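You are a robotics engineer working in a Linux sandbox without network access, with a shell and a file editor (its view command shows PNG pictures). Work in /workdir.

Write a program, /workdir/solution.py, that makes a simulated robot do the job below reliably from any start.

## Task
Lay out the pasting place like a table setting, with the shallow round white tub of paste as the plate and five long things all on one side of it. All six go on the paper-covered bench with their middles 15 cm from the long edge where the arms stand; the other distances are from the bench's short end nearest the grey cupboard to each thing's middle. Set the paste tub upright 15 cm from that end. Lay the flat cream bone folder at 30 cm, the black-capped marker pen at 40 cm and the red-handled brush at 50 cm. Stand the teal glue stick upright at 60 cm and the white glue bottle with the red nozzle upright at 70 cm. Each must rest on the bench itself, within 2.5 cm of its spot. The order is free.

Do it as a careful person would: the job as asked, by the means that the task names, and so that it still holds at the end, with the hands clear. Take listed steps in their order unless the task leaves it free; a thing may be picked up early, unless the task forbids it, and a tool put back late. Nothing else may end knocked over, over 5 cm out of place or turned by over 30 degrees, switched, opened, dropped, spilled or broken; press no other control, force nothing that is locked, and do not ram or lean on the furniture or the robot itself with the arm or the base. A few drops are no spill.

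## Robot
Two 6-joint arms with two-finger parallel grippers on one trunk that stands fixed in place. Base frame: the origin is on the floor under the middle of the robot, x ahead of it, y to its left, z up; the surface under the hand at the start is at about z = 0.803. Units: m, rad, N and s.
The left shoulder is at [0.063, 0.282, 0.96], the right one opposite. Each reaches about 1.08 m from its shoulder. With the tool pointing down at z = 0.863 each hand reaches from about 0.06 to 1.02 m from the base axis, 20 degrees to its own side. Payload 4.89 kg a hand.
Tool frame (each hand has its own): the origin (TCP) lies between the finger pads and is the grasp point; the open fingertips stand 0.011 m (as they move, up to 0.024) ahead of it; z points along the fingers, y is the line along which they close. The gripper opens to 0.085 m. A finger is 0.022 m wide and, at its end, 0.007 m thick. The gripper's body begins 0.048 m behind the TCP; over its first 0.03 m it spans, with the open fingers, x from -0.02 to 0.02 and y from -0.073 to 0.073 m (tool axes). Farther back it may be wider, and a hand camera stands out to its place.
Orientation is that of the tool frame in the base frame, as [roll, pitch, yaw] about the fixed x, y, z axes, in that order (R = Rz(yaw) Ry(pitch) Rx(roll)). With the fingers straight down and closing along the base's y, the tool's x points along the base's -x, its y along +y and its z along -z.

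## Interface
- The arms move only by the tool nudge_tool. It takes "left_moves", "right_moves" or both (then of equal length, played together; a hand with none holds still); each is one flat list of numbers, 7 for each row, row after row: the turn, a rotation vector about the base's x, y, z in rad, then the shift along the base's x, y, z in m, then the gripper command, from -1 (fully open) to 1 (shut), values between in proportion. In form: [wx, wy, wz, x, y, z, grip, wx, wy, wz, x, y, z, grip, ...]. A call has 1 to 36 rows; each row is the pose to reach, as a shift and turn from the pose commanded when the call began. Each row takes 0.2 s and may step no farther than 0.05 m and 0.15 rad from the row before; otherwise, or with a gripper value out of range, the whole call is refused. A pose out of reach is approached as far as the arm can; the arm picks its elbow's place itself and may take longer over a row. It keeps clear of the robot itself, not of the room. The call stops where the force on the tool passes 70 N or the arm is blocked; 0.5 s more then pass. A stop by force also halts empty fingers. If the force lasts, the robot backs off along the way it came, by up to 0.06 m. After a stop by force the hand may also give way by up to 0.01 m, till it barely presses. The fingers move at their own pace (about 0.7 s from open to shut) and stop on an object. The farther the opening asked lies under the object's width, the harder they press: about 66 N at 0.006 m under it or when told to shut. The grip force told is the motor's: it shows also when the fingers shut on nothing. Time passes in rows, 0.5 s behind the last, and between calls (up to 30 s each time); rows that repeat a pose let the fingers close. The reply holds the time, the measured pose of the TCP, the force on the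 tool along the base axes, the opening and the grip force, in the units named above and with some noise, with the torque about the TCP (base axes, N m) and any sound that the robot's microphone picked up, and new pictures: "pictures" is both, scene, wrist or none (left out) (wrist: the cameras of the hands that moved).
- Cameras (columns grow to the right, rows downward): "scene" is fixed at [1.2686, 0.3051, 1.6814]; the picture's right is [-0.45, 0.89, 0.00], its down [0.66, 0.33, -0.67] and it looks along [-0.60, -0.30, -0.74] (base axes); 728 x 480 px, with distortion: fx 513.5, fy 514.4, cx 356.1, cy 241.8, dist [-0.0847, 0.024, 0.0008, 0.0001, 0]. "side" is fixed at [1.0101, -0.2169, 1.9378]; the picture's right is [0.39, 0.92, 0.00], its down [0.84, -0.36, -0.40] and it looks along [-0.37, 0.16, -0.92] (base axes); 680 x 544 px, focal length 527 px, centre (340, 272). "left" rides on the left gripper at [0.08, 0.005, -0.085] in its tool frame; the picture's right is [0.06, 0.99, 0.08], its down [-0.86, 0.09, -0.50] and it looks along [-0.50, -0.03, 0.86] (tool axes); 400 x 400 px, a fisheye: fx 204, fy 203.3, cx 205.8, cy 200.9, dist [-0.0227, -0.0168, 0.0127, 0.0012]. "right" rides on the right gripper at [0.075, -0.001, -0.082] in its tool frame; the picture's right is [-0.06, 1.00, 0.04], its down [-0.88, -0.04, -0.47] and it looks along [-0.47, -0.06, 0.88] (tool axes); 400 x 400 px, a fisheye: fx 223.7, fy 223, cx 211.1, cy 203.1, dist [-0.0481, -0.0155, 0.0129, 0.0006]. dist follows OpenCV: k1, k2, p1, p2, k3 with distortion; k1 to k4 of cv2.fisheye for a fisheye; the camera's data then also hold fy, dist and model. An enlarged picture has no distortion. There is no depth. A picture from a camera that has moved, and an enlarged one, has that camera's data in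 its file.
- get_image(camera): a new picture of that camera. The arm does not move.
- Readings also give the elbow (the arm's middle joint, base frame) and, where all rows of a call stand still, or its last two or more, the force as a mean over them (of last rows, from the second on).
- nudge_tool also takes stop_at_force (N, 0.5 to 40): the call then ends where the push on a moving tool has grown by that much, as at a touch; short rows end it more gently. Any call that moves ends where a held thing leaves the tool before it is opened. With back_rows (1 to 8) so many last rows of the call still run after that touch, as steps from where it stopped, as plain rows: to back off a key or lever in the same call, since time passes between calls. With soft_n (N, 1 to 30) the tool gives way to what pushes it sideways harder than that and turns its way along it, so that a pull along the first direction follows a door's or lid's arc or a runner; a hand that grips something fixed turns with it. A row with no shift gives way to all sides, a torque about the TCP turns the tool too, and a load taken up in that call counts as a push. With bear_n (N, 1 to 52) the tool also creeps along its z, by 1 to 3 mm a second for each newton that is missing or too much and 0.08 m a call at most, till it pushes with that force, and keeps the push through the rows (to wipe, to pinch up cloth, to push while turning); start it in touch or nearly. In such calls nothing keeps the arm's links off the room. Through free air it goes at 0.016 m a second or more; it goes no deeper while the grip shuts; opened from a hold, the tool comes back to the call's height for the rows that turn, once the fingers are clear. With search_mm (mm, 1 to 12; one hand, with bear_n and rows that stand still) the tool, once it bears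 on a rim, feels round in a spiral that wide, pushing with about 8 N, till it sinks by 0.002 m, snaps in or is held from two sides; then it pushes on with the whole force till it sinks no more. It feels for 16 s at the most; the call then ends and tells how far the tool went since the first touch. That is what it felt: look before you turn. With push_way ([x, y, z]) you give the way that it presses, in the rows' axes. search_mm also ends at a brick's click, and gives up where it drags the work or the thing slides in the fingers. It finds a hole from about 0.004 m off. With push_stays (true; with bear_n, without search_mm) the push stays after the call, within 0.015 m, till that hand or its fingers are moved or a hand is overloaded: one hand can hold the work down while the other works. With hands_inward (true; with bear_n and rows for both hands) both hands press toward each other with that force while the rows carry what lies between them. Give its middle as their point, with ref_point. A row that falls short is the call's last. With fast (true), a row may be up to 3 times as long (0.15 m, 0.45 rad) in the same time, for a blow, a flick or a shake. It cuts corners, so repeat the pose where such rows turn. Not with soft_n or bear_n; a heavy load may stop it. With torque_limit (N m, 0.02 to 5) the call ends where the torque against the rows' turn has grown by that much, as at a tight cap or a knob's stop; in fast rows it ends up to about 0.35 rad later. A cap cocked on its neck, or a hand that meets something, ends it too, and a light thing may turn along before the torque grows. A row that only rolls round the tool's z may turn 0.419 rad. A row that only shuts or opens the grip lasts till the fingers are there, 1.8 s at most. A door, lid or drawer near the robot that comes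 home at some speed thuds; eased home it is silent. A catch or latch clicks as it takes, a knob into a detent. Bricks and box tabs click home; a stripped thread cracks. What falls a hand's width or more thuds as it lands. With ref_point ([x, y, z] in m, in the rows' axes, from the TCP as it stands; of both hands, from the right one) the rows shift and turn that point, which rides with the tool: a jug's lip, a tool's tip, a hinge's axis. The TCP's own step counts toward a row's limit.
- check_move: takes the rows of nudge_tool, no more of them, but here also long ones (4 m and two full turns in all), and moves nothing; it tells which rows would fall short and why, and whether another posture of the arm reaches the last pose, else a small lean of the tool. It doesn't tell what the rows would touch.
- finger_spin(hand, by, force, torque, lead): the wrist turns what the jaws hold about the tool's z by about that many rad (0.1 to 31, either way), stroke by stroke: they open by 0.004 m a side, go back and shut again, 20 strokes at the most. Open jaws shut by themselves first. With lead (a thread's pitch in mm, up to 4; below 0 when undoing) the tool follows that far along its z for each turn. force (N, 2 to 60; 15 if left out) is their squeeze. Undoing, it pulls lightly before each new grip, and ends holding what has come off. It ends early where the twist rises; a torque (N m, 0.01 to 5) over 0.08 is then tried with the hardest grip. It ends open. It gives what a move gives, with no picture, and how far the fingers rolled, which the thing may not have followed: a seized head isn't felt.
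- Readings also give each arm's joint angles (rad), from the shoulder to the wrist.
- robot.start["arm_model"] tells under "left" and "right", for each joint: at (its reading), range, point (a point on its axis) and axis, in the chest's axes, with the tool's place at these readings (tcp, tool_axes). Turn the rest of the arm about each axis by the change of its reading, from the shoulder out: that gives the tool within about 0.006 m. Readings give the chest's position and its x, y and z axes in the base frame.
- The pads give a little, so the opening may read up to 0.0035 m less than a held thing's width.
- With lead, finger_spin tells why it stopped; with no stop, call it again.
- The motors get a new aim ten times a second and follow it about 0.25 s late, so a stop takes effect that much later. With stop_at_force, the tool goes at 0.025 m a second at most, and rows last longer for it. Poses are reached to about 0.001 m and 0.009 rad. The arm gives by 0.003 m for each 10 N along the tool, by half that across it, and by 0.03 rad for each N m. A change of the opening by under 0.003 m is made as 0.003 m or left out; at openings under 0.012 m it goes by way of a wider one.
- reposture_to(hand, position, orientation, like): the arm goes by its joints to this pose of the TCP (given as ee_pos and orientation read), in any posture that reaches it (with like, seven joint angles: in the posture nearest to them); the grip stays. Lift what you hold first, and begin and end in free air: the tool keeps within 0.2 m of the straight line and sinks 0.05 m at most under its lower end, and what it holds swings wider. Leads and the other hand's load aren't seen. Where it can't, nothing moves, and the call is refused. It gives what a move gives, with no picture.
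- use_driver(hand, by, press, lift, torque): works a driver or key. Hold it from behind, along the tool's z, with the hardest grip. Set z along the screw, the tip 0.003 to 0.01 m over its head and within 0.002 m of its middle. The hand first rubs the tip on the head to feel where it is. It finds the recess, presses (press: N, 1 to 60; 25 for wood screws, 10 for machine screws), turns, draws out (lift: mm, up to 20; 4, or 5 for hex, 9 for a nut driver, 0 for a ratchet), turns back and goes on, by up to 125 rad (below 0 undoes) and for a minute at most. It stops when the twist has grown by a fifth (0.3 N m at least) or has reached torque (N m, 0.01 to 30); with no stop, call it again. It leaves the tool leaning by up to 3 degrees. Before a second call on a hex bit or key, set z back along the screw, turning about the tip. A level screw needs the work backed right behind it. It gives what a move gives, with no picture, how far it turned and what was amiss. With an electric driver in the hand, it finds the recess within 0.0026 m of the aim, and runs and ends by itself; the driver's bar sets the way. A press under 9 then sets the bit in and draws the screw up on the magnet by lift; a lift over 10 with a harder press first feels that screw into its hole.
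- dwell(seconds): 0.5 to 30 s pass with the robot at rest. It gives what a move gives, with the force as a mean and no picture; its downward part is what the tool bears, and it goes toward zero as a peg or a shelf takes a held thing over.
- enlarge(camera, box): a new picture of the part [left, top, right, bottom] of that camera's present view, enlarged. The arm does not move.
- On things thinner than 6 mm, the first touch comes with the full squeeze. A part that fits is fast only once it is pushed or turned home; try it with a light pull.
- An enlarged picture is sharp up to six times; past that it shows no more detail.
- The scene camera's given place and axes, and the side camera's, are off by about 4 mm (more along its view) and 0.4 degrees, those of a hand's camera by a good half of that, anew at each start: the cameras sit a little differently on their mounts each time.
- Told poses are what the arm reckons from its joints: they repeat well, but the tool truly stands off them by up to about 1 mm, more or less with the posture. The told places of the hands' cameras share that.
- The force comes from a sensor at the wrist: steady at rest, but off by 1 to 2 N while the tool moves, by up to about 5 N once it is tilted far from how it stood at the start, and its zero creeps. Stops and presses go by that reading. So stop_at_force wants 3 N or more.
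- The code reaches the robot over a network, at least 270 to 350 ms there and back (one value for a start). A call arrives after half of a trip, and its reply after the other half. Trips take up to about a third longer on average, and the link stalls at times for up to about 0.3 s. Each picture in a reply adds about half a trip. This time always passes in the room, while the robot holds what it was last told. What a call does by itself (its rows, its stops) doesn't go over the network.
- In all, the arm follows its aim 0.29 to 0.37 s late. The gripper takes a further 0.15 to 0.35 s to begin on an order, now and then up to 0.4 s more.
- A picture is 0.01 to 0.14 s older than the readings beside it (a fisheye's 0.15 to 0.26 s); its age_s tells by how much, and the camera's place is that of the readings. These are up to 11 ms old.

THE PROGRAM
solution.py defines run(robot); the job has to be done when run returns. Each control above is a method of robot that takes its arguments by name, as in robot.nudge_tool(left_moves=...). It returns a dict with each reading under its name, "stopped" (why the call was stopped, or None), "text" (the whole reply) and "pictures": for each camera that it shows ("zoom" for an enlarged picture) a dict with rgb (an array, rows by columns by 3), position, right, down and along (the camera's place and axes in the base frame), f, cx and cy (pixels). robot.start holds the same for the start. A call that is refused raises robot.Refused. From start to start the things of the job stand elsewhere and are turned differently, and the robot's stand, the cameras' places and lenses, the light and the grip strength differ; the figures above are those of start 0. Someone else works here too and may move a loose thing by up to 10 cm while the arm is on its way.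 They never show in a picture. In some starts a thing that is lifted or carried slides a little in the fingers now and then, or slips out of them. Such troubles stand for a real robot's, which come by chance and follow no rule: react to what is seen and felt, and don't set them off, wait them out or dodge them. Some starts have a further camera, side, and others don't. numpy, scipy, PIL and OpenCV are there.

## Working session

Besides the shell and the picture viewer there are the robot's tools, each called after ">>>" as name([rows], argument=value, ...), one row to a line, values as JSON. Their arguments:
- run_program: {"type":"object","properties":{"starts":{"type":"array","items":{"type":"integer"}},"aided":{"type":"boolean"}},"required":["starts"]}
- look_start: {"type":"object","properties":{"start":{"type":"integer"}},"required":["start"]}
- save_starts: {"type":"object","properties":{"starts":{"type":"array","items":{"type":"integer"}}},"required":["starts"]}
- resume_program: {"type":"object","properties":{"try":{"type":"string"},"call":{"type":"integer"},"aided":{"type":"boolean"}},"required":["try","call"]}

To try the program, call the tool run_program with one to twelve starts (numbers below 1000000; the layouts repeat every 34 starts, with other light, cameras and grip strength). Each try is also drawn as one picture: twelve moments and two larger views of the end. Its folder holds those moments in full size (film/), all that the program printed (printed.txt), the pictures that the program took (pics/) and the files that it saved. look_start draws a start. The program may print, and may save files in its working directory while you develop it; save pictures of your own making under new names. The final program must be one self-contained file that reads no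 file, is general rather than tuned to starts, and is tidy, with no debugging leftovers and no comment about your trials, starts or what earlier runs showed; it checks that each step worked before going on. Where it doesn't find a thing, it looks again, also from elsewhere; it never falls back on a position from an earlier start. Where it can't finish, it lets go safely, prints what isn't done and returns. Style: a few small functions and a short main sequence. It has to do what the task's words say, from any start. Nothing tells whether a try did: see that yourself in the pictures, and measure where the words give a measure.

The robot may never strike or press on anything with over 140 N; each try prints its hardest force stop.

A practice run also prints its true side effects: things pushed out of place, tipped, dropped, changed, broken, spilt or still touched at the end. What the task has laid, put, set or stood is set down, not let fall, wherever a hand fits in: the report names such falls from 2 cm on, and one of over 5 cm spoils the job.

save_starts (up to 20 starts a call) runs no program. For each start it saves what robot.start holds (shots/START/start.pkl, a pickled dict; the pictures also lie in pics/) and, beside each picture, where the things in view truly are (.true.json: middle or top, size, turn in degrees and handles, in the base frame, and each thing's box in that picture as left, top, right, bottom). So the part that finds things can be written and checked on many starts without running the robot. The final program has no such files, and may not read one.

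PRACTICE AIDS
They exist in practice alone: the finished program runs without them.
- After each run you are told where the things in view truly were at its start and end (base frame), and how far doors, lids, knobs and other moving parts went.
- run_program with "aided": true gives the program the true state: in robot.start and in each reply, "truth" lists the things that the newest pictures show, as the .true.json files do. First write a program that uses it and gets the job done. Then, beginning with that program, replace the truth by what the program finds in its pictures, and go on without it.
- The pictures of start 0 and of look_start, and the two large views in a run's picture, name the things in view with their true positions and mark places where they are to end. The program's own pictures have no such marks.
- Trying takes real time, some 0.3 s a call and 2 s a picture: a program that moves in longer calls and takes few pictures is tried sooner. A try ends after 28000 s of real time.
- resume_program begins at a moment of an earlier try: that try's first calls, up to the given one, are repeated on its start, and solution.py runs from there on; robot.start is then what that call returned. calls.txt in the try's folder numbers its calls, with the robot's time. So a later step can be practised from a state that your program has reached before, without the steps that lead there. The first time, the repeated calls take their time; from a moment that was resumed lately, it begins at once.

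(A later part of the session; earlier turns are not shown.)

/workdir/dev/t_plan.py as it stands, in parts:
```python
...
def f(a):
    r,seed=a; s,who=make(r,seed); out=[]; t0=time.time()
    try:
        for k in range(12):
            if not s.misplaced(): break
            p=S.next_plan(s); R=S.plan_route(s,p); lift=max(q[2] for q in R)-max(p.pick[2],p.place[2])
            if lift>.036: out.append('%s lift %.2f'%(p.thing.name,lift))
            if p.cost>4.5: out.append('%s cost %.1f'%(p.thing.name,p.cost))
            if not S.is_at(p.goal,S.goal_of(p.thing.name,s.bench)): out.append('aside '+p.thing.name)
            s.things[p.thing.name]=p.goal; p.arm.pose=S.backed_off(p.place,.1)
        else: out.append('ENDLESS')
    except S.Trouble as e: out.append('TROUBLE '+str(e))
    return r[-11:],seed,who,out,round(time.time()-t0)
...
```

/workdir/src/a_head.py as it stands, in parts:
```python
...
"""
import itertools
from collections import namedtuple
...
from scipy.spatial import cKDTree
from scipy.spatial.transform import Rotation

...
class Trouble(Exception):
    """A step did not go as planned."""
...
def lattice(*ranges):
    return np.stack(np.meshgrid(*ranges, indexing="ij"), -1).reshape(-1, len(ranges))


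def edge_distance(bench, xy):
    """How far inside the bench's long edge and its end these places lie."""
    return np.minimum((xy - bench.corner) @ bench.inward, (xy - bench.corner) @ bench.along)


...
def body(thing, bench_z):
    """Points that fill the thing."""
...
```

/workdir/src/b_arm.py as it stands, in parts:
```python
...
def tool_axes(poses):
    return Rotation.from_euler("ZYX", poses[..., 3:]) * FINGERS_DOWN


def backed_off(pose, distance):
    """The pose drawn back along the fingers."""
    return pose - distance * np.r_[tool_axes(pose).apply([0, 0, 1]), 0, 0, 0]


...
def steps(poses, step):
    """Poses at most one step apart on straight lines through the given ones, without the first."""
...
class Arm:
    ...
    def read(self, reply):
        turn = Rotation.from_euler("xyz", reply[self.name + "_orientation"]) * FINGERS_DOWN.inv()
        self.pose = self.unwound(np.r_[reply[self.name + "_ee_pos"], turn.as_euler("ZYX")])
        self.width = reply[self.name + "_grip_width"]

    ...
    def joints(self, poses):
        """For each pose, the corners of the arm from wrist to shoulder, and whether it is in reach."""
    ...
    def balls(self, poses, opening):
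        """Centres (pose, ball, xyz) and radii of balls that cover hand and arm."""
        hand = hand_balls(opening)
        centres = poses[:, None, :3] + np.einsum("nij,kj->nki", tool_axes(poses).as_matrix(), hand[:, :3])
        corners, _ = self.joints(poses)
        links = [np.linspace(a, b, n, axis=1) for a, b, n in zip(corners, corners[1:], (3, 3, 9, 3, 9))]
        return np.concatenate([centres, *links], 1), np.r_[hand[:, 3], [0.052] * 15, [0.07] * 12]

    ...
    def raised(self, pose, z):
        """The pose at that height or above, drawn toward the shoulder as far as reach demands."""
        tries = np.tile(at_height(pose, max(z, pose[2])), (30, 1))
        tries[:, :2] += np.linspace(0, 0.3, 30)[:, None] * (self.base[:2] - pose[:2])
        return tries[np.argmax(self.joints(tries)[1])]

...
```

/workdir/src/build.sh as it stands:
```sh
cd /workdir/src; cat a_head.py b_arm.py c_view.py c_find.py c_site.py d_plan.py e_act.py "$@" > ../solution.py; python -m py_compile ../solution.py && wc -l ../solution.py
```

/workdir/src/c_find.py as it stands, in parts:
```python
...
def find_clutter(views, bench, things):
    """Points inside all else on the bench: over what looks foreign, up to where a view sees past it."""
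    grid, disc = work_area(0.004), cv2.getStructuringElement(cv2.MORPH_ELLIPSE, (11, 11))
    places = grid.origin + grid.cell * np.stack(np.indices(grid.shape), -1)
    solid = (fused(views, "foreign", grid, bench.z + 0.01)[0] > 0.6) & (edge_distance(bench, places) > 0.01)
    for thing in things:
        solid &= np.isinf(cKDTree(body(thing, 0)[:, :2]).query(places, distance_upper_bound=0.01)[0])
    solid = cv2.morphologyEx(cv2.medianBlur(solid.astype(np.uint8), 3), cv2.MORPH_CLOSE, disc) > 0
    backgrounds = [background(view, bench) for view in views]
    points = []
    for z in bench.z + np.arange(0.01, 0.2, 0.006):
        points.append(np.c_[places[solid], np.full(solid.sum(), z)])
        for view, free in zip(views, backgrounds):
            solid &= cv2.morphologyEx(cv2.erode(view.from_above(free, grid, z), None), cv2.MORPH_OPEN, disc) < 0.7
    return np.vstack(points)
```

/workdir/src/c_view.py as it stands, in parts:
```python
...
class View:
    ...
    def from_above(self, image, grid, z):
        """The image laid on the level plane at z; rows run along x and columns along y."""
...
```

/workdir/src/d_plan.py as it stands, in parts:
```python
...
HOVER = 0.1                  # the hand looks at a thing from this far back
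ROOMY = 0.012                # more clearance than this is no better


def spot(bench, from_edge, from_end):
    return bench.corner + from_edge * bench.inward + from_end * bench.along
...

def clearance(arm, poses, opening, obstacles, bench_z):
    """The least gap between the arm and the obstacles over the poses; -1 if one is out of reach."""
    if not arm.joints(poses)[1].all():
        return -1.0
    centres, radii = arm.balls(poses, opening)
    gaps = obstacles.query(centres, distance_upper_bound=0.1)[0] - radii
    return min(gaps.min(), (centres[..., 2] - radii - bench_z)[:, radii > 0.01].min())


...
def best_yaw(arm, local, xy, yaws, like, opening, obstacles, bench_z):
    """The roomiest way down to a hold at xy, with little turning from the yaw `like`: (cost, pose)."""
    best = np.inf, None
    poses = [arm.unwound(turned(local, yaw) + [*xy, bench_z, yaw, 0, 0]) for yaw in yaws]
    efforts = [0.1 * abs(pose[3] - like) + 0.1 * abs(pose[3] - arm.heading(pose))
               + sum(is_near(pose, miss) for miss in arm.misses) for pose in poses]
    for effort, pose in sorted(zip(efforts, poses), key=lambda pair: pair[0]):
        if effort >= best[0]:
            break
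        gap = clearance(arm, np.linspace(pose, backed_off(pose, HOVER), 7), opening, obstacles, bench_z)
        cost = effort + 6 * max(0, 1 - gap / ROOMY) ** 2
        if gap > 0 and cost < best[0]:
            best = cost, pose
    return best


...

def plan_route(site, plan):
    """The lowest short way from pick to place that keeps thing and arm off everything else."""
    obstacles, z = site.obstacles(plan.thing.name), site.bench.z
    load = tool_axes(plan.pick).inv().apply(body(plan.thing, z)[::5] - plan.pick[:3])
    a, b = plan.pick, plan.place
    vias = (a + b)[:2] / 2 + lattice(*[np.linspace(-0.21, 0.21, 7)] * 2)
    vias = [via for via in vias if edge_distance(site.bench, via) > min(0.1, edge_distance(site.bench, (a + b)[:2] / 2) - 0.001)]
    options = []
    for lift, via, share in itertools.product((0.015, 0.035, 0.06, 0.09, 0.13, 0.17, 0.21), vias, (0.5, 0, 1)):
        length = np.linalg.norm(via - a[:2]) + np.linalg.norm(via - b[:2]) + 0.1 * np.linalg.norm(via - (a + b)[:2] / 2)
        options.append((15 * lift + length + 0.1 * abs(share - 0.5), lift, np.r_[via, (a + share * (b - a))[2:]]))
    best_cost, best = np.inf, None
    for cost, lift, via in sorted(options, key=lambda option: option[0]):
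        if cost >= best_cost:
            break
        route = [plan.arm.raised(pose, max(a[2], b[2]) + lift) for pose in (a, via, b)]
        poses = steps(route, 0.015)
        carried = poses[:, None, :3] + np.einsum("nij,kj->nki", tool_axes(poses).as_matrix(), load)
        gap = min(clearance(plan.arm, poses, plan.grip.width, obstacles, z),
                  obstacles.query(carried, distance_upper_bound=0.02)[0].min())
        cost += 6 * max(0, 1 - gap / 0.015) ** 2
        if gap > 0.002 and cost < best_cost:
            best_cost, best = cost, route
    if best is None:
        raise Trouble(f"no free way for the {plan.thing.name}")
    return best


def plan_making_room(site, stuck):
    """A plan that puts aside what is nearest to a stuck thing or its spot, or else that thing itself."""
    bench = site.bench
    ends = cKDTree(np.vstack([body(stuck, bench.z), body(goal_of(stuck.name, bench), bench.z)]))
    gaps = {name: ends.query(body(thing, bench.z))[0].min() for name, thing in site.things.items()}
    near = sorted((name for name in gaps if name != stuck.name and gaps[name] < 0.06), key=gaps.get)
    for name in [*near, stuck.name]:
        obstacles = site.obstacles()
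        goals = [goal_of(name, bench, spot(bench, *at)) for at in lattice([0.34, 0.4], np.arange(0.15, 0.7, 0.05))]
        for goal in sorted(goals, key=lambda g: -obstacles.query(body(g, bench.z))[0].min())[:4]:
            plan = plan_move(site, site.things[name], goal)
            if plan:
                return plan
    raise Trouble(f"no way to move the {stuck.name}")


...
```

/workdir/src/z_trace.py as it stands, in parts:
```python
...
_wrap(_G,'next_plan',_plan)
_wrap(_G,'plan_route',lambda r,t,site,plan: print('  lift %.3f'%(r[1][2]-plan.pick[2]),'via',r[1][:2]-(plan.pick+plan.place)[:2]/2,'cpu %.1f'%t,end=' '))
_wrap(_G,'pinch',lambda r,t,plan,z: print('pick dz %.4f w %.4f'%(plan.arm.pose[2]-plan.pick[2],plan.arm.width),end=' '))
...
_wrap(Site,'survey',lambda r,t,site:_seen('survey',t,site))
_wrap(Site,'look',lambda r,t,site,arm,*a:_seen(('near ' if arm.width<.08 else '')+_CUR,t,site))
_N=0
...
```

```bash
cd /workdir/src; export OPENBLAS_NUM_THREADS=1; cp d_plan.py d_plan.bak
python - <<'E'
s=open('d_plan.py').read()
s=s.replace('''    """The least gap between the arm and the obstacles over the poses; -1 if one is out of reach."""
    if not arm.joints(poses)[1].all():
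        return -1.0
    centres, radii = arm.balls(poses, opening)
    gaps = obstacles.query(centres, distance_upper_bound=0.1)[0] - radii
    return min(gaps.min(), (centres[..., 2] - radii - bench_z)[:, radii > 0.01].min())
''','''    """For each pose, the gap between the arm and the obstacles or the bench; -1 if it is out of reach."""
    centres, radii = arm.balls(poses, opening)
    over_bench = np.where(radii > 0.01, centres[..., 2] - bench_z, np.inf)
    gaps = np.minimum(obstacles.query(centres, distance_upper_bound=0.09)[0], over_bench) - radii
    return np.where(arm.joints(poses)[1], gaps.min(1), -1)
''').replace("def clearance(","def clearances(")
s=s.replace("gap = clearance(arm, np.linspace(pose, backed_off(pose, HOVER), 7), opening, obstacles, bench_z)","gap = clearances(arm, np.linspace(pose, backed_off(pose, HOVER), 7), opening, obstacles, bench_z).min()")
i,j=s.index('def plan_route'),s.index('def plan_making_room')
s=s[:i]+'''def shortest_way(stops, is_free):
    """The shortest chain of free straight moves from the first stop to the last, or None."""
    distances = cdist(*[stops * [1, 1, 1, 0.04, 0.04, 0.04]] * 2)
    last, reached, queue = len(stops) - 1, set(), [(0, 0, [0, 0])]
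    while queue:
        _, length, way = heapq.heappop(queue)
        here = way[-1]
        if here in reached or not is_free(steps(stops[way[-2:]], 0.012)).all():
            continue
        if here == last:
            return stops[way[1:]]
        reached.add(here)
        for there, distance in enumerate(distances[here]):
            if distance < 0.14 or here == 0 or there == last:
                heapq.heappush(queue, (length + distance + distances[there, last], length + distance + 0.01, way + [there]))
    return None


def plan_route(site, plan):
    """The lowest way from pick to place that keeps thing and arm off everything else."""
    arm, obstacles, z = plan.arm, site.obstacles(plan.thing.name), site.bench.z
    load = tool_axes(plan.pick).inv().apply(body(plan.thing, z)[::5] - plan.pick[:3])

    def gaps(poses):
        carried = poses[:, None, :3] + np.einsum("nij,kj->nki", tool_axes(poses).as_matrix(), load)
        return np.minimum(clearances(arm, poses, plan.grip.width, obstacles, z),
                          obstacles.query(carried, distance_upper_bound=0.03)[0].min(1))

    for lift, margin in CARRYING:
        ends = np.array([arm.raised(end, max(plan.pick[2], plan.place[2]) + lift) for end in (plan.pick, plan.place)])
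        end_gaps = np.maximum(0.8 * gaps(ends), 0)

        def is_free(poses):
            return gaps(poses) > np.minimum(margin, (end_gaps + 0.1 * cdist(poses[:, :2], ends[:, :2])).min(1))

        places = lattice(*[np.arange(min(pair) - 0.21, max(pair) + 0.22, 0.06) for pair in ends[:, :2].T])
        places = places[edge_distance(site.bench, places) > 0.06]
        vias = np.array([[*xy, *turn[2:]] for xy in places for turn in np.linspace(*ends, 3)])
        route = shortest_way(np.vstack([ends[0], vias[is_free(vias)], ends[1]]), is_free)
        if route is not None:
            return route
    raise Trouble(f"there is no free way for the {plan.thing.name}")


'''+s[j:]
s=s.replace('''no better
''','''no better
# How high a thing is carried and how far it keeps from others, in order of preference.
CARRYING = [(0.015, 0.02), (0.035, 0.015), (0.04, 0.01), (0.07, 0.015), (0.12, 0.015), (0.2, 0.01)]
''')
open('d_plan.py','w').write(s)
s=open('a_head.py').read()
s=s.replace("import itertools","import heapq\nimport itertools").replace("from scipy.spatial.transform","from scipy.spatial.distance import cdist\nfrom scipy.spatial.transform")
open('a_head.py','w').write(s)
s=open('c_find.py').read()
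s=s.replace('''        points.append(np.c_[places[solid], np.full(solid.sum(), z)])
        for view, free in zip(views, backgrounds):
            solid &= cv2.morphologyEx(cv2.erode(view.from_above(free, grid, z), None), cv2.MORPH_OPEN, disc) < 0.7
''','''        below = solid.copy()
        for view, free in zip(views, backgrounds):
            solid &= cv2.morphologyEx(cv2.erode(view.from_above(free, grid, z), None), cv2.MORPH_OPEN, disc) < 0.7
        skin = below > cv2.erode(solid, None)
        points.append(np.c_[places[skin], np.full(skin.sum(), z)])
''').replace("cv2.MORPH_CLOSE, disc) > 0\n","cv2.MORPH_CLOSE, disc)\n").replace('"""Points inside all else on the bench:','"""Points round all else on the bench:')
open('c_find.py','w').write(s)
E
cd ../dev; rm ../out/scene_*; sed -i "s/if lift>.036: out/if len(R)>3: out.append('%s %d legs %.2f m'%(p.thing.name,len(R)-1,np.linalg.norm(np.diff(R[:,:2],axis=0),axis=1).sum()))\n            if lift>.036: out/" t_plan.py; time python t_plan.py 0 7
```

```text
Still running in the background as job /tmp/bash_jobs.1000/c8b36dcaad8a (pid 2811).
```

```bash
cat /tmp/bash_jobs.1000/c8b36dcaad8a/std{out,err} | cut -c1-170 | tail -60
```

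```text
/006_start3 4 glue stick ['bone folder 3 legs 0.30 m', 'marker pen 3 legs 0.33 m'] 12
/006_start3 5 glue bottle ['bone folder 3 legs 0.30 m', 'marker pen 3 legs 0.33 m', 'glue stick 3 legs 0.51 m'] 12
/006_start3 6 paste tub ['bone folder 3 legs 0.30 m', 'marker pen 3 legs 0.33 m', 'glue stick 3 legs 0.51 m'] 12
/007_start0 0  ['glue stick 3 legs 0.39 m'] 23
/007_start0 1 bone folder ['glue stick 3 legs 0.39 m'] 14
/007_start0 2 marker pen ['glue stick 4 legs 0.49 m'] 24
/007_start0 3 paste brush ['glue stick 3 legs 0.39 m'] 23
/007_start0 5 glue bottle ['glue stick 4 legs 0.41 m'] 21
/007_start0 6 paste tub ['glue stick 3 legs 0.39 m'] 23
007_start19 0  ['glue stick 4 legs 0.52 m', 'glue stick lift 0.04'] 19
007_start19 1 bone folder ['glue stick 4 legs 0.52 m', 'glue stick lift 0.04'] 19
007_start19 2 marker pen ['glue stick 4 legs 0.52 m', 'glue stick lift 0.04'] 19
007_start19 3 paste brush ['glue stick 4 legs 0.52 m', 'glue stick lift 0.04'] 19
007_start19 4 glue stick ['glue stick lift 0.07'] 21
007_start19 5 glue bottle ['glue stick 4 legs 0.52 m', 'glue stick lift 0.04'] 18
007_start19 6 paste tub ['glue stick 4 legs 0.52 m', 'glue stick lift 0.04'] 19
/007_start2 2 marker pen ['marker pen 3 legs 0.25 m'] 6
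/007_start2 4 glue stick ['marker pen 3 legs 0.22 m'] 7
007_start20 0  ['marker pen 3 legs 0.37 m'] 7
007_start20 1 bone folder ['marker pen 3 legs 0.37 m'] 7
007_start20 3 paste brush ['marker pen 3 legs 0.37 m'] 6
007_start20 4 glue stick ['marker pen 3 legs 0.37 m'] 8
007_start20 5 glue bottle ['marker pen 3 legs 0.37 m'] 8
007_start20 6 paste tub ['marker pen 3 legs 0.37 m'] 8
007_start21 0  ['glue stick 3 legs 0.50 m', 'marker pen 3 legs 0.40 m'] 12
007_start21 1 bone folder ['bone folder 4 legs 0.47 m', 'glue stick 3 legs 0.50 m', 'marker pen 3 legs 0.40 m'] 13
007_start21 3 paste brush ['glue stick 3 legs 0.50 m', 'marker pen 3 legs 0.40 m'] 12
007_start21 5 glue bottle ['glue stick 3 legs 0.50 m', 'marker pen 3 legs 0.40 m'] 13
007_start21 6 paste tub ['glue stick 3 legs 0.50 m', 'marker pen 3 legs 0.40 m'] 12
007_start30 0  ['bone folder 3 legs 0.38 m', 'marker pen 3 legs 0.34 m'] 5
007_start30 1 bone folder ['marker pen 3 legs 0.34 m'] 6
007_start30 2 marker pen ['bone folder 3 legs 0.38 m'] 4
007_start30 4 glue stick ['bone folder 3 legs 0.38 m', 'marker pen 3 legs 0.34 m'] 6
007_start30 5 glue bottle ['bone folder 3 legs 0.38 m', 'marker pen 3 legs 0.34 m'] 5
007_start30 6 paste tub ['bone folder 3 legs 0.38 m', 'marker pen 3 legs 0.34 m'] 5
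007_start32 3 paste brush ['bone folder 3 legs 0.59 m', 'marker pen 3 legs 0.36 m'] 5
007_start32 4 glue stick ['glue bottle 3 legs 0.33 m', 'glue stick 3 legs 0.41 m'] 8
008_start18 0  ['glue stick 4 legs 0.58 m'] 9
008_start18 1 bone folder ['glue stick 4 legs 0.58 m'] 9
008_start18 2 marker pen ['bone folder 5 legs 0.58 m', 'glue stick 4 legs 0.58 m'] 10
008_start18 3 paste brush ['glue stick 4 legs 0.58 m'] 9
008_start18 4 glue stick ['glue stick 3 legs 0.55 m'] 13
008_start18 5 glue bottle ['glue stick 4 legs 0.58 m'] 9
008_start18 6 paste tub ['glue stick 4 legs 0.58 m'] 9
008_start23 0  ['bone folder 3 legs 0.55 m'] 14
008_start23 4 glue stick ['bone folder 3 legs 0.55 m'] 14
008_start23 5 glue bottle ['bone folder 3 legs 0.55 m'] 14
008_start23 6 paste tub ['bone folder 3 legs 0.55 m'] 14
/008_start4 0  ['paste brush 3 legs 0.34 m'] 7
/008_start4 1 bone folder ['paste brush 3 legs 0.34 m'] 5
/008_start4 2 marker pen ['paste brush 3 legs 0.34 m'] 10
/008_start4 3 paste brush ['paste brush 3 legs 0.38 m'] 7
/008_start4 4 glue stick ['paste brush 3 legs 0.34 m'] 10
/008_start4 5 glue bottle ['paste brush 3 legs 0.34 m'] 8
/008_start4 6 paste tub ['paste brush 3 legs 0.34 m'] 7
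119 cases; mean cpu 9.899159663865547

real	11m27.591s
user	22m22.304s
sys	0m4.987s
```

```bash
cd /workdir/src; sed -i "s/'via',r\[1\]\[:2\]-(plan.pick+plan.place)\[:2\]\/2/'legs',len(r)-1/" z_trace.py; sed -i "s/arm.width<.08 /arm.width<.083 /" z_trace.py; sh build.sh z_trace.py
```

```text
908 ../solution.py
```

>>> run_program(starts=[103,107,108,109,117,118,121,124,127,128,130,131])

```text
start 103: the program ran to its end; ended at 374 s after 177 calls; force stops 0; side effects: none; picture: runs/009_start103/film.png
truly, at the start (base frame, m): paste tub middle [0.721, 0.365, 0.815], turned -152.0 degrees; bare bench strip top [0.549, -0.154, 0.795], turned 90.0 degrees; bone folder middle [0.779, -0.033, 0.798], turned 161.0 degrees; marker pen middle [0.873, -0.122, 0.804], turned 78.0 degrees; paste brush middle [0.816, 0.12, 0.803], turned 164.0 degrees; glue stick middle [0.666, -0.355, 0.843], turned 84.0 degrees; glue bottle middle [0.566, -0.506, 0.882], turned -166.0 degrees; tape roll middle [0.821, -0.295, 0.867], turned to 0.0 degrees (shut 0.0, open 360.0); tape dispenser middle [0.853, -0.296, 0.842], turned -2.0 degrees; tape strip end middle [0.902, -0.298, 0.877], turned -2.0 degrees; blank wall middle [0.713, -0.514, 0.796], turned to 0.0 degrees (shut 0.0, open 90.0); tape strip middle [0.932, -0.299, 0.878], turned -2.0 degrees; blank wall middle [0.802, -0.485, 0.796], turned to 0.0 degrees (shut 0.0, open 90.0); greyboard blank middle [0.772, -0.544, 0.796], turned 63.0 degrees
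truly, at the end (base frame, m): paste tub middle [0.576, 0.316, 0.815], turned -155.0 degrees; bare bench strip top [0.549, -0.154, 0.795], turned 90.0 degrees; bone folder middle [0.779, -0.033, 0.798], turned 161.0 degrees; marker pen middle [0.574, 0.064, 0.804], turned 0.0 degrees; paste brush middle [0.572, -0.035, 0.803], turned 180.0 degrees; glue stick middle [0.572, -0.136, 0.843], turned 99.0 degrees; glue bottle middle [0.573, -0.234, 0.882], turned -152.0 degrees
truly, parts that move: tape roll turns from 0 (shut) to 360 (open) degrees: 0 at the start, 0 to 0 on the way, 0 at the end; blank wall turns from 0 (shut) to 90 (open) degrees: 0 at the start, 0 to 0 on the way, 0 at the end; blank wall turns from 0 (shut) to 90 (open) degrees: 0 at the start, 0 to 0 on the way, 0 at the end; blank wall turns from 0 (shut) to 90 (open) degrees: 0 at the start, 0 to 0 on the way, 0 at the end; blank wall turns from 0 (shut) to 90 (open) degrees: 0 at the start, 0 to 0 on the way, 0 at the end; kitchen scale tare button slides from 0 (shut) to 2 (open) mm: -0 at the start, -0 to -0 on the way, -0 at the end; blank wall turns from 0 (shut) to 90 (open) degrees: 0 at the start, 0 to 0 on the way, 0 at the end
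real 501 s ['Not done: bone folder (not found)']

start 107: the program ran to its end; ended at 397 s after 189 calls; force stops 0; side effects: none; picture: runs/009_start107/film.png
truly, at the start (base frame, m): paste tub middle [0.743, 0.275, 0.83], turned -157.0 degrees; bare bench strip top [0.533, -0.144, 0.81], turned 89.0 degrees; bone folder middle [0.682, 0.09, 0.813], turned 179.0 degrees; marker pen middle [0.699, -0.056, 0.819], turned 79.0 degrees; paste brush middle [0.894, 0.117, 0.818], turned 163.0 degrees; glue stick middle [0.822, -0.144, 0.858], turned 104.0 degrees; glue bottle middle [0.569, -0.296, 0.897], turned 39.0 degrees; tape roll middle [0.803, -0.288, 0.882], turned to 0.0 degrees (shut 0.0, open 360.0); tape dispenser middle [0.835, -0.29, 0.857], turned -3.0 degrees; blank wall middle [0.758, -0.449, 0.81], turned to 0.0 degrees (shut 0.0, open 90.0); tape strip end middle [0.884, -0.293, 0.892], turned -3.0 degrees; tape strip middle [0.914, -0.295, 0.893], turned -3.0 degrees; blank wall middle [0.743, -0.541, 0.81], turned to 0.0 degrees (shut 0.0, open 90.0); greyboard blank middle [0.796, -0.502, 0.81], turned 126.0 degrees; blank wall middle [0.85, -0.464, 0.81], turned to 0.0 degrees (shut 0.0, open 90.0); blank wall middle [0.835, -0.556, 0.81], turned to 0.0 degrees (shut 0.0, open 90.0)
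truly, at the end (base frame, m): paste tub middle [0.566, 0.326, 0.83], turned -164.0 degrees; bare bench strip top [0.533, -0.144, 0.81], turned 89.0 degrees; bone folder middle [0.565, 0.175, 0.813], turned 179.0 degrees; marker pen middle [0.562, 0.074, 0.819], turned -1.0 degrees; paste brush middle [0.56, -0.024, 0.818], turned 180.0 degrees; glue stick middle [0.558, -0.125, 0.858], turned 118.0 degrees; glue bottle middle [0.555, -0.225, 0.897], turned 37.0 degrees
truly, parts that move: tape roll turns from 0 (shut) to 360 (open) degrees: 0 at the start, 0 to 0 on the way, 0 at the end; blank wall turns from 0 (shut) to 90 (open) degrees: 0 at the start, 0 to 0 on the way, 0 at the end; blank wall turns from 0 (shut) to 90 (open) degrees: 0 at the start, 0 to 0 on the way, 0 at the end; blank wall turns from 0 (shut) to 90 (open) degrees: 0 at the start, 0 to 0 on the way, 0 at the end; blank wall turns from 0 (shut) to 90 (open) degrees: 0 at the start, 0 to 0 on the way, 0 at the end; blank wall turns from 0 (shut) to 90 (open) degrees: 0 at the start, 0 to 0 on the way, 0 at the end
real 535 s ['All six things are in place.']

start 108: the program ran to its end; ended at 312 s after 157 calls; force stops 0; side effects: none; picture: runs/009_start108/film.png
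truly, at the start (base frame, m): paste tub middle [0.687, 0.1, 0.826], turned 10.0 degrees; bare bench strip top [0.531, -0.192, 0.805], turned 84.0 degrees; bone folder middle [0.713, -0.079, 0.808], turned 161.0 degrees; marker pen middle [0.655, -0.2, 0.814], turned 92.0 degrees; paste brush middle [0.879, -0.003, 0.814], turned -170.0 degrees; glue stick middle [0.715, -0.24, 0.854], turned -74.0 degrees; glue bottle middle [0.515, -0.337, 0.893], turned -2.0 degrees; tape roll middle [0.789, -0.358, 0.877], turned to 0.0 degrees (shut 0.0, open 360.0); blank wall middle [0.678, -0.49, 0.806], turned to 0.0 degrees (shut 0.0, open 90.0); tape dispenser middle [0.821, -0.362, 0.852], turned -8.0 degrees; blank wall middle [0.635, -0.572, 0.806], turned to 0.0 degrees (shut 0.0, open 90.0); tape strip end middle [0.869, -0.369, 0.888], turned -8.0 degrees; greyboard blank middle [0.698, -0.553, 0.806], turned 107.0 degrees; tape strip middle [0.899, -0.373, 0.888], turned -8.0 degrees; blank wall middle [0.761, -0.533, 0.806], turned to 0.0 degrees (shut 0.0, open 90.0); masking tape roll middle [0.989, 0.271, 0.85], turned 115.0 degrees
truly, at the end (base frame, m): paste tub middle [0.603, 0.273, 0.826], turned 19.0 degrees; bare bench strip top [0.531, -0.192, 0.805], turned 84.0 degrees; bone folder middle [0.588, 0.124, 0.808], turned 174.0 degrees; marker pen middle [0.575, 0.025, 0.814], turned 174.0 degrees; paste brush middle [0.567, -0.075, 0.814], turned 174.0 degrees; glue stick middle [0.557, -0.175, 0.854], turned -64.0 degrees; glue bottle middle [0.55, -0.274, 0.893], turned -8.0 degrees
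truly, parts that move: tape roll turns from 0 (shut) to 360 (open) degrees: 0 at the start, 0 to 0 on the way, 0 at the end; blank wall turns from 0 (shut) to 90 (open) degrees: 0 at the start, 0 to 0 on the way, 0 at the end; blank wall turns from 0 (shut) to 90 (open) degrees: 0 at the start, 0 to 0 on the way, 0 at the end; blank wall turns from 0 (shut) to 90 (open) degrees: 0 at the start, 0 to 0 on the way, 0 at the end; blank wall turns from 0 (shut) to 90 (open) degrees: 0 at the start, 0 to 0 on the way, 0 at the end; blank wall turns from 0 (shut) to 90 (open) degrees: 0 at the start, 0 to 0 on the way, 0 at the end
real 430 s ['All six things are in place.']

start 109: the program ran to its end; ended at 423 s after 198 calls; force stops 0; side effects: none; picture: runs/009_start109/film.png
truly, at the start (base frame, m): paste tub middle [0.627, 0.466, 0.819], turned -21.0 degrees; bare bench strip top [0.491, -0.074, 0.799], turned 93.0 degrees; bone folder middle [0.728, 0.099, 0.801], turned -171.0 degrees; marker pen middle [0.804, -0.048, 0.808], turned 73.0 degrees; paste brush middle [0.807, 0.187, 0.807], turned -164.0 degrees; glue stick middle [0.651, -0.073, 0.847], turned 98.0 degrees; glue bottle middle [0.463, -0.382, 0.886], turned 131.0 degrees; tape roll middle [0.771, -0.199, 0.871], turned to 0.0 degrees (shut 0.0, open 360.0); tape dispenser middle [0.803, -0.198, 0.846], turned 1.0 degrees; tape strip end middle [0.852, -0.198, 0.881], turned 1.0 degrees; masking tape roll middle [0.883, 0.389, 0.843], turned 152.0 degrees; tape strip middle [0.882, -0.197, 0.881], turned 1.0 degrees; masking tape roll middle [0.884, 0.387, 0.813], turned 122.0 degrees; blank wall middle [0.769, -0.307, 0.799], turned to 0.0 degrees (shut 0.0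, open 90.0); blank wall middle [0.7, -0.37, 0.799], turned to 0.0 degrees (shut 0.0, open 90.0); greyboard blank middle [0.766, -0.374, 0.799], turned 87.0 degrees
truly, at the end (base frame, m): paste tub middle [0.492, 0.397, 0.819], turned -19.0 degrees; bare bench strip top [0.491, -0.074, 0.799], turned 93.0 degrees; bone folder middle [0.499, 0.247, 0.801], turned -177.0 degrees; marker pen middle [0.505, 0.146, 0.808], turned 3.0 degrees; paste brush middle [0.507, 0.047, 0.807], turned -177.0 degrees; glue stick middle [0.516, -0.053, 0.847], turned 116.0 degrees; glue bottle middle [0.519, -0.152, 0.886], turned 134.0 degrees
truly, parts that move: tape roll turns from 0 (shut) to 360 (open) degrees: 0 at the start, 0 to 0 on the way, 0 at the end; blank wall turns from 0 (shut) to 90 (open) degrees: 0 at the start, 0 to 0 on the way, 0 at the end; blank wall turns from 0 (shut) to 90 (open) degrees: 0 at the start, 0 to 0 on the way, 0 at the end; blank wall turns from 0 (shut) to 90 (open) degrees: 0 at the start, 0 to 0 on the way, 0 at the end; blank wall turns from 0 (shut) to 90 (open) degrees: 0 at the start, 0 to 0 on the way, 0 at the end; blank wall turns from 0 (shut) to 90 (open) degrees: 0 at the start, 0 to 0 on the way, 0 at the end
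real 548 s ['All six things are in place.']

start 117: the program ran to its end; ended at 417 s after 194 calls; force stops 0; side effects: none; picture: runs/009_start117/film.png
truly, at the start (base frame, m): paste tub middle [0.599, 0.136, 0.815], turned -106.0 degrees; bare bench strip top [0.56, -0.128, 0.795], turned 88.0 degrees; bone folder middle [0.818, -0.016, 0.798], turned 172.0 degrees; marker pen middle [0.939, -0.069, 0.804], turned 82.0 degrees; paste brush middle [0.838, 0.163, 0.804], turned -166.0 degrees; glue stick middle [0.73, 0.023, 0.844], turned -69.0 degrees; glue bottle middle [0.668, -0.225, 0.883], turned -72.0 degrees; tape roll middle [0.829, -0.275, 0.867], turned to 0.0 degrees (shut 0.0, open 360.0); blank wall middle [0.737, -0.411, 0.796], turned to 0.0 degrees (shut 0.0, open 90.0); tape dispenser middle [0.861, -0.277, 0.842], turned -4.0 degrees; greyboard blank middle [0.781, -0.461, 0.796], turned 41.0 degrees; blank wall middle [0.731, -0.504, 0.796], turned to 0.0 degrees (shut 0.0, open 90.0); tape strip end middle [0.91, -0.28, 0.878], turned -4.0 degrees; blank wall middle [0.83, -0.417, 0.796], turned to 0.0 degrees (shut 0.0, open 90.0); tape strip middle [0.94, -0.282, 0.878], turned -4.0 degrees; blank wall middle [0.824, -0.51, 0.796], turned to 0.0 degrees (shut 0.0, open 90.0)
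truly, at the end (base frame, m): paste tub middle [0.599, 0.342, 0.815], turned -94.0 degrees; bare bench strip top [0.56, -0.128, 0.795], turned 88.0 degrees; bone folder middle [0.594, 0.191, 0.798], turned 179.0 degrees; marker pen middle [0.591, 0.09, 0.804], turned -1.0 degrees; paste brush middle [0.589, -0.01, 0.804], turned 178.0 degrees; glue stick middle [0.584, -0.109, 0.844], turned -56.0 degrees; glue bottle middle [0.582, -0.208, 0.883], turned -73.0 degrees
truly, parts that move: tape roll turns from 0 (shut) to 360 (open) degrees: 0 at the start, 0 to 0 on the way, 0 at the end; blank wall turns from 0 (shut) to 90 (open) degrees: 0 at the start, 0 to 0 on the way, 0 at the end; blank wall turns from 0 (shut) to 90 (open) degrees: 0 at the start, 0 to 0 on the way, 0 at the end; blank wall turns from 0 (shut) to 90 (open) degrees: 0 at the start, 0 to 0 on the way, 0 at the end; blank wall turns from 0 (shut) to 90 (open) degrees: 0 at the start, 0 to 0 on the way, 0 at the end; blank wall turns from 0 (shut) to 90 (open) degrees: 0 at the start, 0 to 0 on the way, 0 at the end
real 563 s ['All six things are in place.']

start 118: the program ran to its end; ended at 656 s after 301 calls; force stops 0; side effects: none; picture: runs/009_start118/film.png
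truly, at the start (base frame, m): paste tub middle [0.657, 0.336, 0.825], turned -101.0 degrees; bare bench strip top [0.508, -0.084, 0.805], turned 87.0 degrees; bone folder middle [0.858, 0.06, 0.808], turned 166.0 degrees; marker pen middle [0.664, 0.048, 0.814], turned 75.0 degrees; paste brush middle [0.771, 0.216, 0.813], turned -169.0 degrees; glue stick middle [0.758, -0.017, 0.853], turned 167.0 degrees; glue bottle middle [0.454, -0.254, 0.892], turned 84.0 degrees; tape roll middle [0.773, -0.238, 0.877], turned to 0.0 degrees (shut 0.0, open 360.0); tape dispenser middle [0.804, -0.24, 0.852], turned -5.0 degrees; tape strip end middle [0.853, -0.245, 0.888], turned -5.0 degrees; blank wall middle [0.656, -0.395, 0.806], turned to 0.0 degrees (shut 0.0, open 90.0); tape strip middle [0.883, -0.248, 0.888], turned -5.0 degrees; greyboard blank middle [0.675, -0.459, 0.806], turned 106.0 degrees; blank wall middle [0.611, -0.477, 0.806], turned to 0.0 degrees (shut 0.0, open 90.0); blank wall middle [0.738, -0.44, 0.806], turned to 0.0 degrees (shut 0.0, open 90.0)
truly, at the end (base frame, m): paste tub middle [0.556, 0.385, 0.825], turned -113.0 degrees; bare bench strip top [0.508, -0.084, 0.805], turned 87.0 degrees; bone folder middle [0.549, 0.234, 0.808], turned 177.0 degrees; marker pen middle [0.543, 0.133, 0.814], turned -3.0 degrees; paste brush middle [0.538, 0.034, 0.813], turned 177.0 degrees; glue stick middle [0.532, -0.065, 0.853], turned 164.0 degrees; glue bottle middle [0.527, -0.165, 0.892], turned 96.0 degrees
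truly, parts that move: tape roll turns from 0 (shut) to 360 (open) degrees: 0 at the start, 0 to 0 on the way, 0 at the end; blank wall turns from 0 (shut) to 90 (open) degrees: 0 at the start, 0 to 0 on the way, 0 at the end; blank wall turns from 0 (shut) to 90 (open) degrees: 0 at the start, 0 to 0 on the way, 0 at the end; blank wall turns from 0 (shut) to 90 (open) degrees: 0 at the start, 0 to 0 on the way, 0 at the end; blank wall turns from 0 (shut) to 90 (open) degrees: 0 at the start, 0 to 0 on the way, 0 at the end; blank wall turns from 0 (shut) to 90 (open) degrees: 0 at the start, 0 to 0 on the way, 0 at the end
real 765 s ['All six things are in place.']

start 121: the program ran to its end; ended at 559 s after 248 calls; force stops 0; side effects: none; picture: runs/009_start121/film.png
truly, at the start (base frame, m): paste tub middle [0.839, 0.363, 0.814], turned -93.0 degrees; bare bench strip top [0.541, -0.086, 0.794], turned 93.0 degrees; bone folder middle [0.898, 0.152, 0.797], turned 174.0 degrees; marker pen middle [0.819, -0.047, 0.803], turned 100.0 degrees; paste brush middle [0.749, 0.228, 0.802], turned -177.0 degrees; glue stick middle [0.997, -0.225, 0.842], turned 20.0 degrees; glue bottle middle [0.678, -0.345, 0.881], turned 55.0 degrees; tape roll middle [0.82, -0.212, 0.866], turned to 0.0 degrees (shut 0.0, open 360.0); tape dispenser middle [0.852, -0.212, 0.841], turned 1.0 degrees; tape strip end middle [0.901, -0.211, 0.877], turned 1.0 degrees; tape strip middle [0.931, -0.211, 0.877], turned 1.0 degrees; blank wall middle [0.768, -0.408, 0.795], turned to 0.0 degrees (shut 0.0, open 90.0)
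truly, at the end (base frame, m): paste tub middle [0.544, 0.384, 0.814], turned -104.0 degrees; bare bench strip top [0.541, -0.086, 0.794], turned 93.0 degrees; bone folder middle [0.551, 0.234, 0.797], turned -177.0 degrees; marker pen middle [0.552, 0.135, 0.803], turned -178.0 degrees; paste brush middle [0.558, 0.034, 0.802], turned -177.0 degrees; glue stick middle [0.567, -0.064, 0.842], turned 23.0 degrees; glue bottle middle [0.569, -0.164, 0.882], turned 57.0 degrees
truly, parts that move: tape roll turns from 0 (shut) to 360 (open) degrees: 0 at the start, 0 to 0 on the way, 0 at the end; blank wall turns from 0 (shut) to 90 (open) degrees: 0 at the start, 0 to 0 on the way, 0 at the end; blank wall turns from 0 (shut) to 90 (open) degrees: 0 at the start, 0 to 0 on the way, 0 at the end; blank wall turns from 0 (shut) to 90 (open) degrees: 0 at the start, 0 to 0 on the way, 0 at the end; blank wall turns from 0 (shut) to 90 (open) degrees: 0 at the start, 0 to 0 on the way, 0 at the end; blank wall turns from 0 (shut) to 90 (open) degrees: 0 at the start, 0 to 0 on the way, 0 at the end
real 709 s ['All six things are in place.']

start 124: the program ran to its end; ended at 332 s after 157 calls; force stops 0; side effects: none; picture: runs/009_start124/film.png
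truly, at the start (base frame, m): paste tub middle [0.695, 0.545, 0.83], turned -163.0 degrees; bare bench strip top [0.549, -0.019, 0.809], turned 96.0 degrees; bone folder middle [0.671, 0.122, 0.812], turned -156.0 degrees; marker pen middle [0.842, 0.013, 0.818], turned 100.0 degrees; paste brush middle [0.757, 0.201, 0.818], turned 174.0 degrees; glue stick middle [0.787, -0.025, 0.858], turned 84.0 degrees; glue bottle middle [0.686, -0.374, 0.897], turned -167.0 degrees; tape roll middle [0.834, -0.131, 0.881], turned to 0.0 degrees (shut 0.0, open 360.0); blank wall middle [0.725, -0.257, 0.81], turned to 0.0 degrees (shut 0.0, open 90.0); greyboard blank middle [0.778, -0.298, 0.81], turned 143.0 degrees; blank wall middle [0.818, -0.245, 0.81], turned to 0.0 degrees (shut 0.0, open 90.0); tape dispenser middle [0.866, -0.129, 0.856], turned 4.0 degrees; blank wall middle [0.738, -0.35, 0.81], turned to 0.0 degrees (shut 0.0, open 90.0); tape strip end middle [0.915, -0.126, 0.892], turned 4.0 degrees; tape strip middle [0.945, -0.124, 0.892], turned 4.0 degrees; blank wall middle [0.83, -0.338, 0.81], turned to 0.0 degrees (shut 0.0, open 90.0)
truly, at the end (base frame, m): paste tub middle [0.527, 0.453, 0.83], turned -159.0 degrees; bare bench strip top [0.549, -0.019, 0.809], turned 96.0 degrees; bone folder middle [0.543, 0.303, 0.812], turned -174.0 degrees; marker pen middle [0.547, 0.204, 0.818], turned -175.0 degrees; paste brush middle [0.559, 0.103, 0.818], turned -174.0 degrees; glue stick middle [0.57, 0.005, 0.858], turned 89.0 degrees; glue bottle middle [0.58, -0.096, 0.897], turned -147.0 degrees
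truly, parts that move: tape roll turns from 0 (shut) to 360 (open) degrees: 0 at the start, 0 to 0 on the way, 0 at the end; blank wall turns from 0 (shut) to 90 (open) degrees: 0 at the start, 0 to 0 on the way, 0 at the end; blank wall turns from 0 (shut) to 90 (open) degrees: 0 at the start, 0 to 0 on the way, 0 at the end; blank wall turns from 0 (shut) to 90 (open) degrees: 0 at the start, 0 to 0 on the way, 0 at the end; blank wall turns from 0 (shut) to 90 (open) degrees: 0 at the start, 0 to 0 on the way, 0 at the end
real 440 s ['All six things are in place.']

start 127: the program ran to its end; ended at 339 s after 160 calls; force stops 0; side effects: none; picture: runs/009_start127/film.png
truly, at the start (base frame, m): paste tub middle [0.737, 0.31, 0.821], turned -110.0 degrees; bare bench strip top [0.487, -0.127, 0.801], turned 92.0 degrees; bone folder middle [0.78, 0.111, 0.804], turned 176.0 degrees; marker pen middle [0.629, -0.037, 0.81], turned 96.0 degrees; paste brush middle [0.698, 0.18, 0.809], turned 164.0 degrees; glue stick middle [0.779, -0.149, 0.849], turned 14.0 degrees; glue bottle middle [0.456, -0.223, 0.888], turned 113.0 degrees; tape roll middle [0.764, -0.259, 0.873], turned to 0.0 degrees (shut 0.0, open 360.0); tape dispenser middle [0.796, -0.259, 0.848], turned 0.0 degrees; tape strip end middle [0.845, -0.259, 0.883], turned 0.0 degrees; blank wall middle [0.638, -0.383, 0.802], turned to 0.0 degrees (shut 0.0, open 90.0); tape strip middle [0.875, -0.259, 0.884], turned 0.0 degrees; blank wall middle [0.731, -0.374, 0.802], turned to 0.0 degrees (shut 0.0, open 90.0); greyboard blank middle [0.689, -0.425, 0.802], turned 141.0 degrees; blank wall middle [0.647, -0.476, 0.802], turned to 0.0 degrees (shut 0.0, open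 90.0); blank wall middle [0.74, -0.467, 0.802], turned to 0.0 degrees (shut 0.0, open 90.0)
truly, at the end (base frame, m): paste tub middle [0.499, 0.343, 0.821], turned -111.0 degrees; bare bench strip top [0.487, -0.127, 0.801], turned 92.0 degrees; bone folder middle [0.503, 0.193, 0.804], turned -178.0 degrees; marker pen middle [0.503, 0.093, 0.81], turned -178.0 degrees; paste brush middle [0.508, -0.007, 0.809], turned -178.0 degrees; glue stick middle [0.512, -0.107, 0.849], turned 31.0 degrees; glue bottle middle [0.515, -0.208, 0.888], turned 114.0 degrees
truly, parts that move: tape roll turns from 0 (shut) to 360 (open) degrees: 0 at the start, 0 to 0 on the way, 0 at the end; blank wall turns from 0 (shut) to 90 (open) degrees: 0 at the start, 0 to 0 on the way, 0 at the end; blank wall turns from 0 (shut) to 90 (open) degrees: 0 at the start, 0 to 0 on the way, 0 at the end; blank wall turns from 0 (shut) to 90 (open) degrees: 0 at the start, 0 to 0 on the way, 0 at the end; blank wall turns from 0 (shut) to 90 (open) degrees: 0 at the start, 0 to 0 on the way, 0 at the end; blank wall turns from 0 (shut) to 90 (open) degrees: 0 at the start, 0 to 0 on the way, 0 at the end
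real 462 s ['All six things are in place.']

start 128: the program ran to its end; ended at 327 s after 162 calls; force stops 0; side effects: none; picture: runs/009_start128/film.png
truly, at the start (base frame, m): paste tub middle [0.615, 0.53, 0.829], turned -32.0 degrees; bare bench strip top [0.579, -0.026, 0.808], turned 96.0 degrees; bone folder middle [0.803, 0.183, 0.811], turned -160.0 degrees; marker pen middle [0.681, 0.07, 0.818], turned 91.0 degrees; paste brush middle [0.805, 0.257, 0.817], turned 174.0 degrees; glue stick middle [0.735, 0.021, 0.857], turned -85.0 degrees; glue bottle middle [0.581, -0.238, 0.896], turned 101.0 degrees; masking tape roll middle [0.901, 0.439, 0.853], turned 154.0 degrees; tape roll middle [0.866, -0.134, 0.881], turned to 0.0 degrees (shut 0.0, open 360.0); masking tape roll middle [0.902, 0.437, 0.823], turned 124.0 degrees; blank wall middle [0.795, -0.256, 0.809], turned to 0.0 degrees (shut 0.0, open 90.0); blank wall middle [0.737, -0.329, 0.809], turned to 0.0 degrees (shut 0.0, open 90.0); tape dispenser middle [0.898, -0.131, 0.856], turned 4.0 degrees; greyboard blank middle [0.803, -0.322, 0.809], turned 97.0 degrees; tape strip end middle [0.947, -0.127, 0.891], turned 4.0 degrees
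truly, at the end (base frame, m): paste tub middle [0.551, 0.444, 0.829], turned -41.0 degrees; bare bench strip top [0.579, -0.026, 0.808], turned 96.0 degrees; bone folder middle [0.567, 0.295, 0.811], turned -174.0 degrees; marker pen middle [0.578, 0.197, 0.818], turned -174.0 degrees; paste brush middle [0.588, 0.096, 0.817], turned -174.0 degrees; glue stick middle [0.601, -0.003, 0.857], turned -94.0 degrees; glue bottle middle [0.615, -0.104, 0.896], turned 107.0 degrees
truly, parts that move: tape roll turns from 0 (shut) to 360 (open) degrees: 0 at the start, 0 to 0 on the way, 0 at the end; blank wall turns from 0 (shut) to 90 (open) degrees: 0 at the start, 0 to 0 on the way, 0 at the end; blank wall turns from 0 (shut) to 90 (open) degrees: 0 at the start, 0 to 0 on the way, 0 at the end; blank wall turns from 0 (shut) to 90 (open) degrees: 0 at the start, 0 to 0 on the way, 0 at the end; blank wall turns from 0 (shut) to 90 (open) degrees: 0 at the start, 0 to 0 on the way, 0 at the end; blank wall turns from 0 (shut) to 90 (open) degrees: 0 at the start, 0 to 0 on the way, 0 at the end
real 442 s ['All six things are in place.']

start 130: the program ran to its end; ended at 323 s after 158 calls; force stops 0; side effects: none; picture: runs/009_start130/film.png
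truly, at the start (base frame, m): paste tub middle [0.709, 0.427, 0.826], turned -141.0 degrees; bare bench strip top [0.519, -0.028, 0.806], turned 93.0 degrees; bone folder middle [0.648, 0.19, 0.809], turned -177.0 degrees; marker pen middle [0.744, 0.012, 0.815], turned 83.0 degrees; paste brush middle [0.774, 0.274, 0.814], turned -175.0 degrees; glue stick middle [0.696, -0.03, 0.854], turned -61.0 degrees; glue bottle middle [0.469, -0.335, 0.893], turned -161.0 degrees; tape roll middle [0.798, -0.154, 0.878], turned to 0.0 degrees (shut 0.0, open 360.0); blank wall middle [0.705, -0.282, 0.807], turned to 0.0 degrees (shut 0.0, open 90.0); tape dispenser middle [0.83, -0.154, 0.853], turned 1.0 degrees; tape strip end middle [0.879, -0.154, 0.888], turned 1.0 degrees; masking tape roll middle [0.894, 0.494, 0.851], turned 109.0 degrees; masking tape roll middle [0.893, 0.492, 0.821], turned 79.0 degrees; tape strip middle [0.909, -0.153, 0.889], turned 1.0 degrees; greyboard blank middle [0.742, -0.337, 0.807], turned 124.0 degrees; blank wall middle [0.688, -0.374, 0.807], turned to 0.0 degrees (shut 0.0, open 90.0)
truly, at the end (base frame, m): paste tub middle [0.522, 0.444, 0.826], turned -140.0 degrees; bare bench strip top [0.519, -0.028, 0.806], turned 93.0 degrees; bone folder middle [0.53, 0.294, 0.809], turned -178.0 degrees; marker pen middle [0.532, 0.193, 0.815], turned 3.0 degrees; paste brush middle [0.536, 0.094, 0.814], turned -177.0 degrees; glue stick middle [0.542, -0.006, 0.854], turned -44.0 degrees; glue bottle middle [0.547, -0.106, 0.893], turned -144.0 degrees
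truly, parts that move: tape roll turns from 0 (shut) to 360 (open) degrees: 0 at the start, 0 to 0 on the way, 0 at the end; blank wall turns from 0 (shut) to 90 (open) degrees: 0 at the start, 0 to 0 on the way, 0 at the end; blank wall turns from 0 (shut) to 90 (open) degrees: 0 at the start, 0 to 0 on the way, 0 at the end; blank wall turns from 0 (shut) to 90 (open) degrees: 0 at the start, 0 to 0 on the way, 0 at the end; blank wall turns from 0 (shut) to 90 (open) degrees: 0 at the start, 0 to 0 on the way, 0 at the end; blank wall turns from 0 (shut) to 90 (open) degrees: 0 at the start, 0 to 0 on the way, 0 at the end
real 434 s ['All six things are in place.']

start 131: the program ran to its end; ended at 333 s after 162 calls; force stops 0; side effects: none; picture: runs/009_start131/film.png
truly, at the start (base frame, m): 
truly, at the end (base frame, m): paste tub middle [0.49, 0.401, 0.822], turned -103.0 degrees; bare bench strip top [0.491, -0.071, 0.802], turned 93.0 degrees; bone folder middle [0.497, 0.249, 0.805], turned -176.0 degrees; marker pen middle [0.501, 0.15, 0.811], turned -177.0 degrees; paste brush middle [0.506, 0.05, 0.81], turned -177.0 degrees; glue stick middle [0.515, -0.05, 0.851], turned -125.0 degrees; glue bottle middle [0.52, -0.148, 0.89], turned -92.0 degrees
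truly, parts that move: kitchen scale tare button slides from 0 (shut) to 2 (open) mm: -0 at the start, -0 to -0 on the way, -0 at the end; blank wall turns from 0 (shut) to 90 (open) degrees: 0 at the start, 0 to 0 on the way, 0 at the end; blank wall turns from 0 (shut) to 90 (open) degrees: 0 at the start, 0 to 0 on the way, 0 at the end; blank wall turns from 0 (shut) to 90 (open) degrees: 0 at the start, 0 to 0 on the way, 0 at the end; tape roll turns from 0 (shut) to 360 (open) degrees: 0 at the start, 0 to 0 on the way, 0 at the end; blank wall turns from 0 (shut) to 90 (open) degrees: 0 at the start, 0 to 0 on the way, 0 at the end; blank wall turns from 0 (shut) to 90 (open) degrees: 0 at the start, 0 to 0 on the way, 0 at the end
real 458 s ['All six things are in place.']
```

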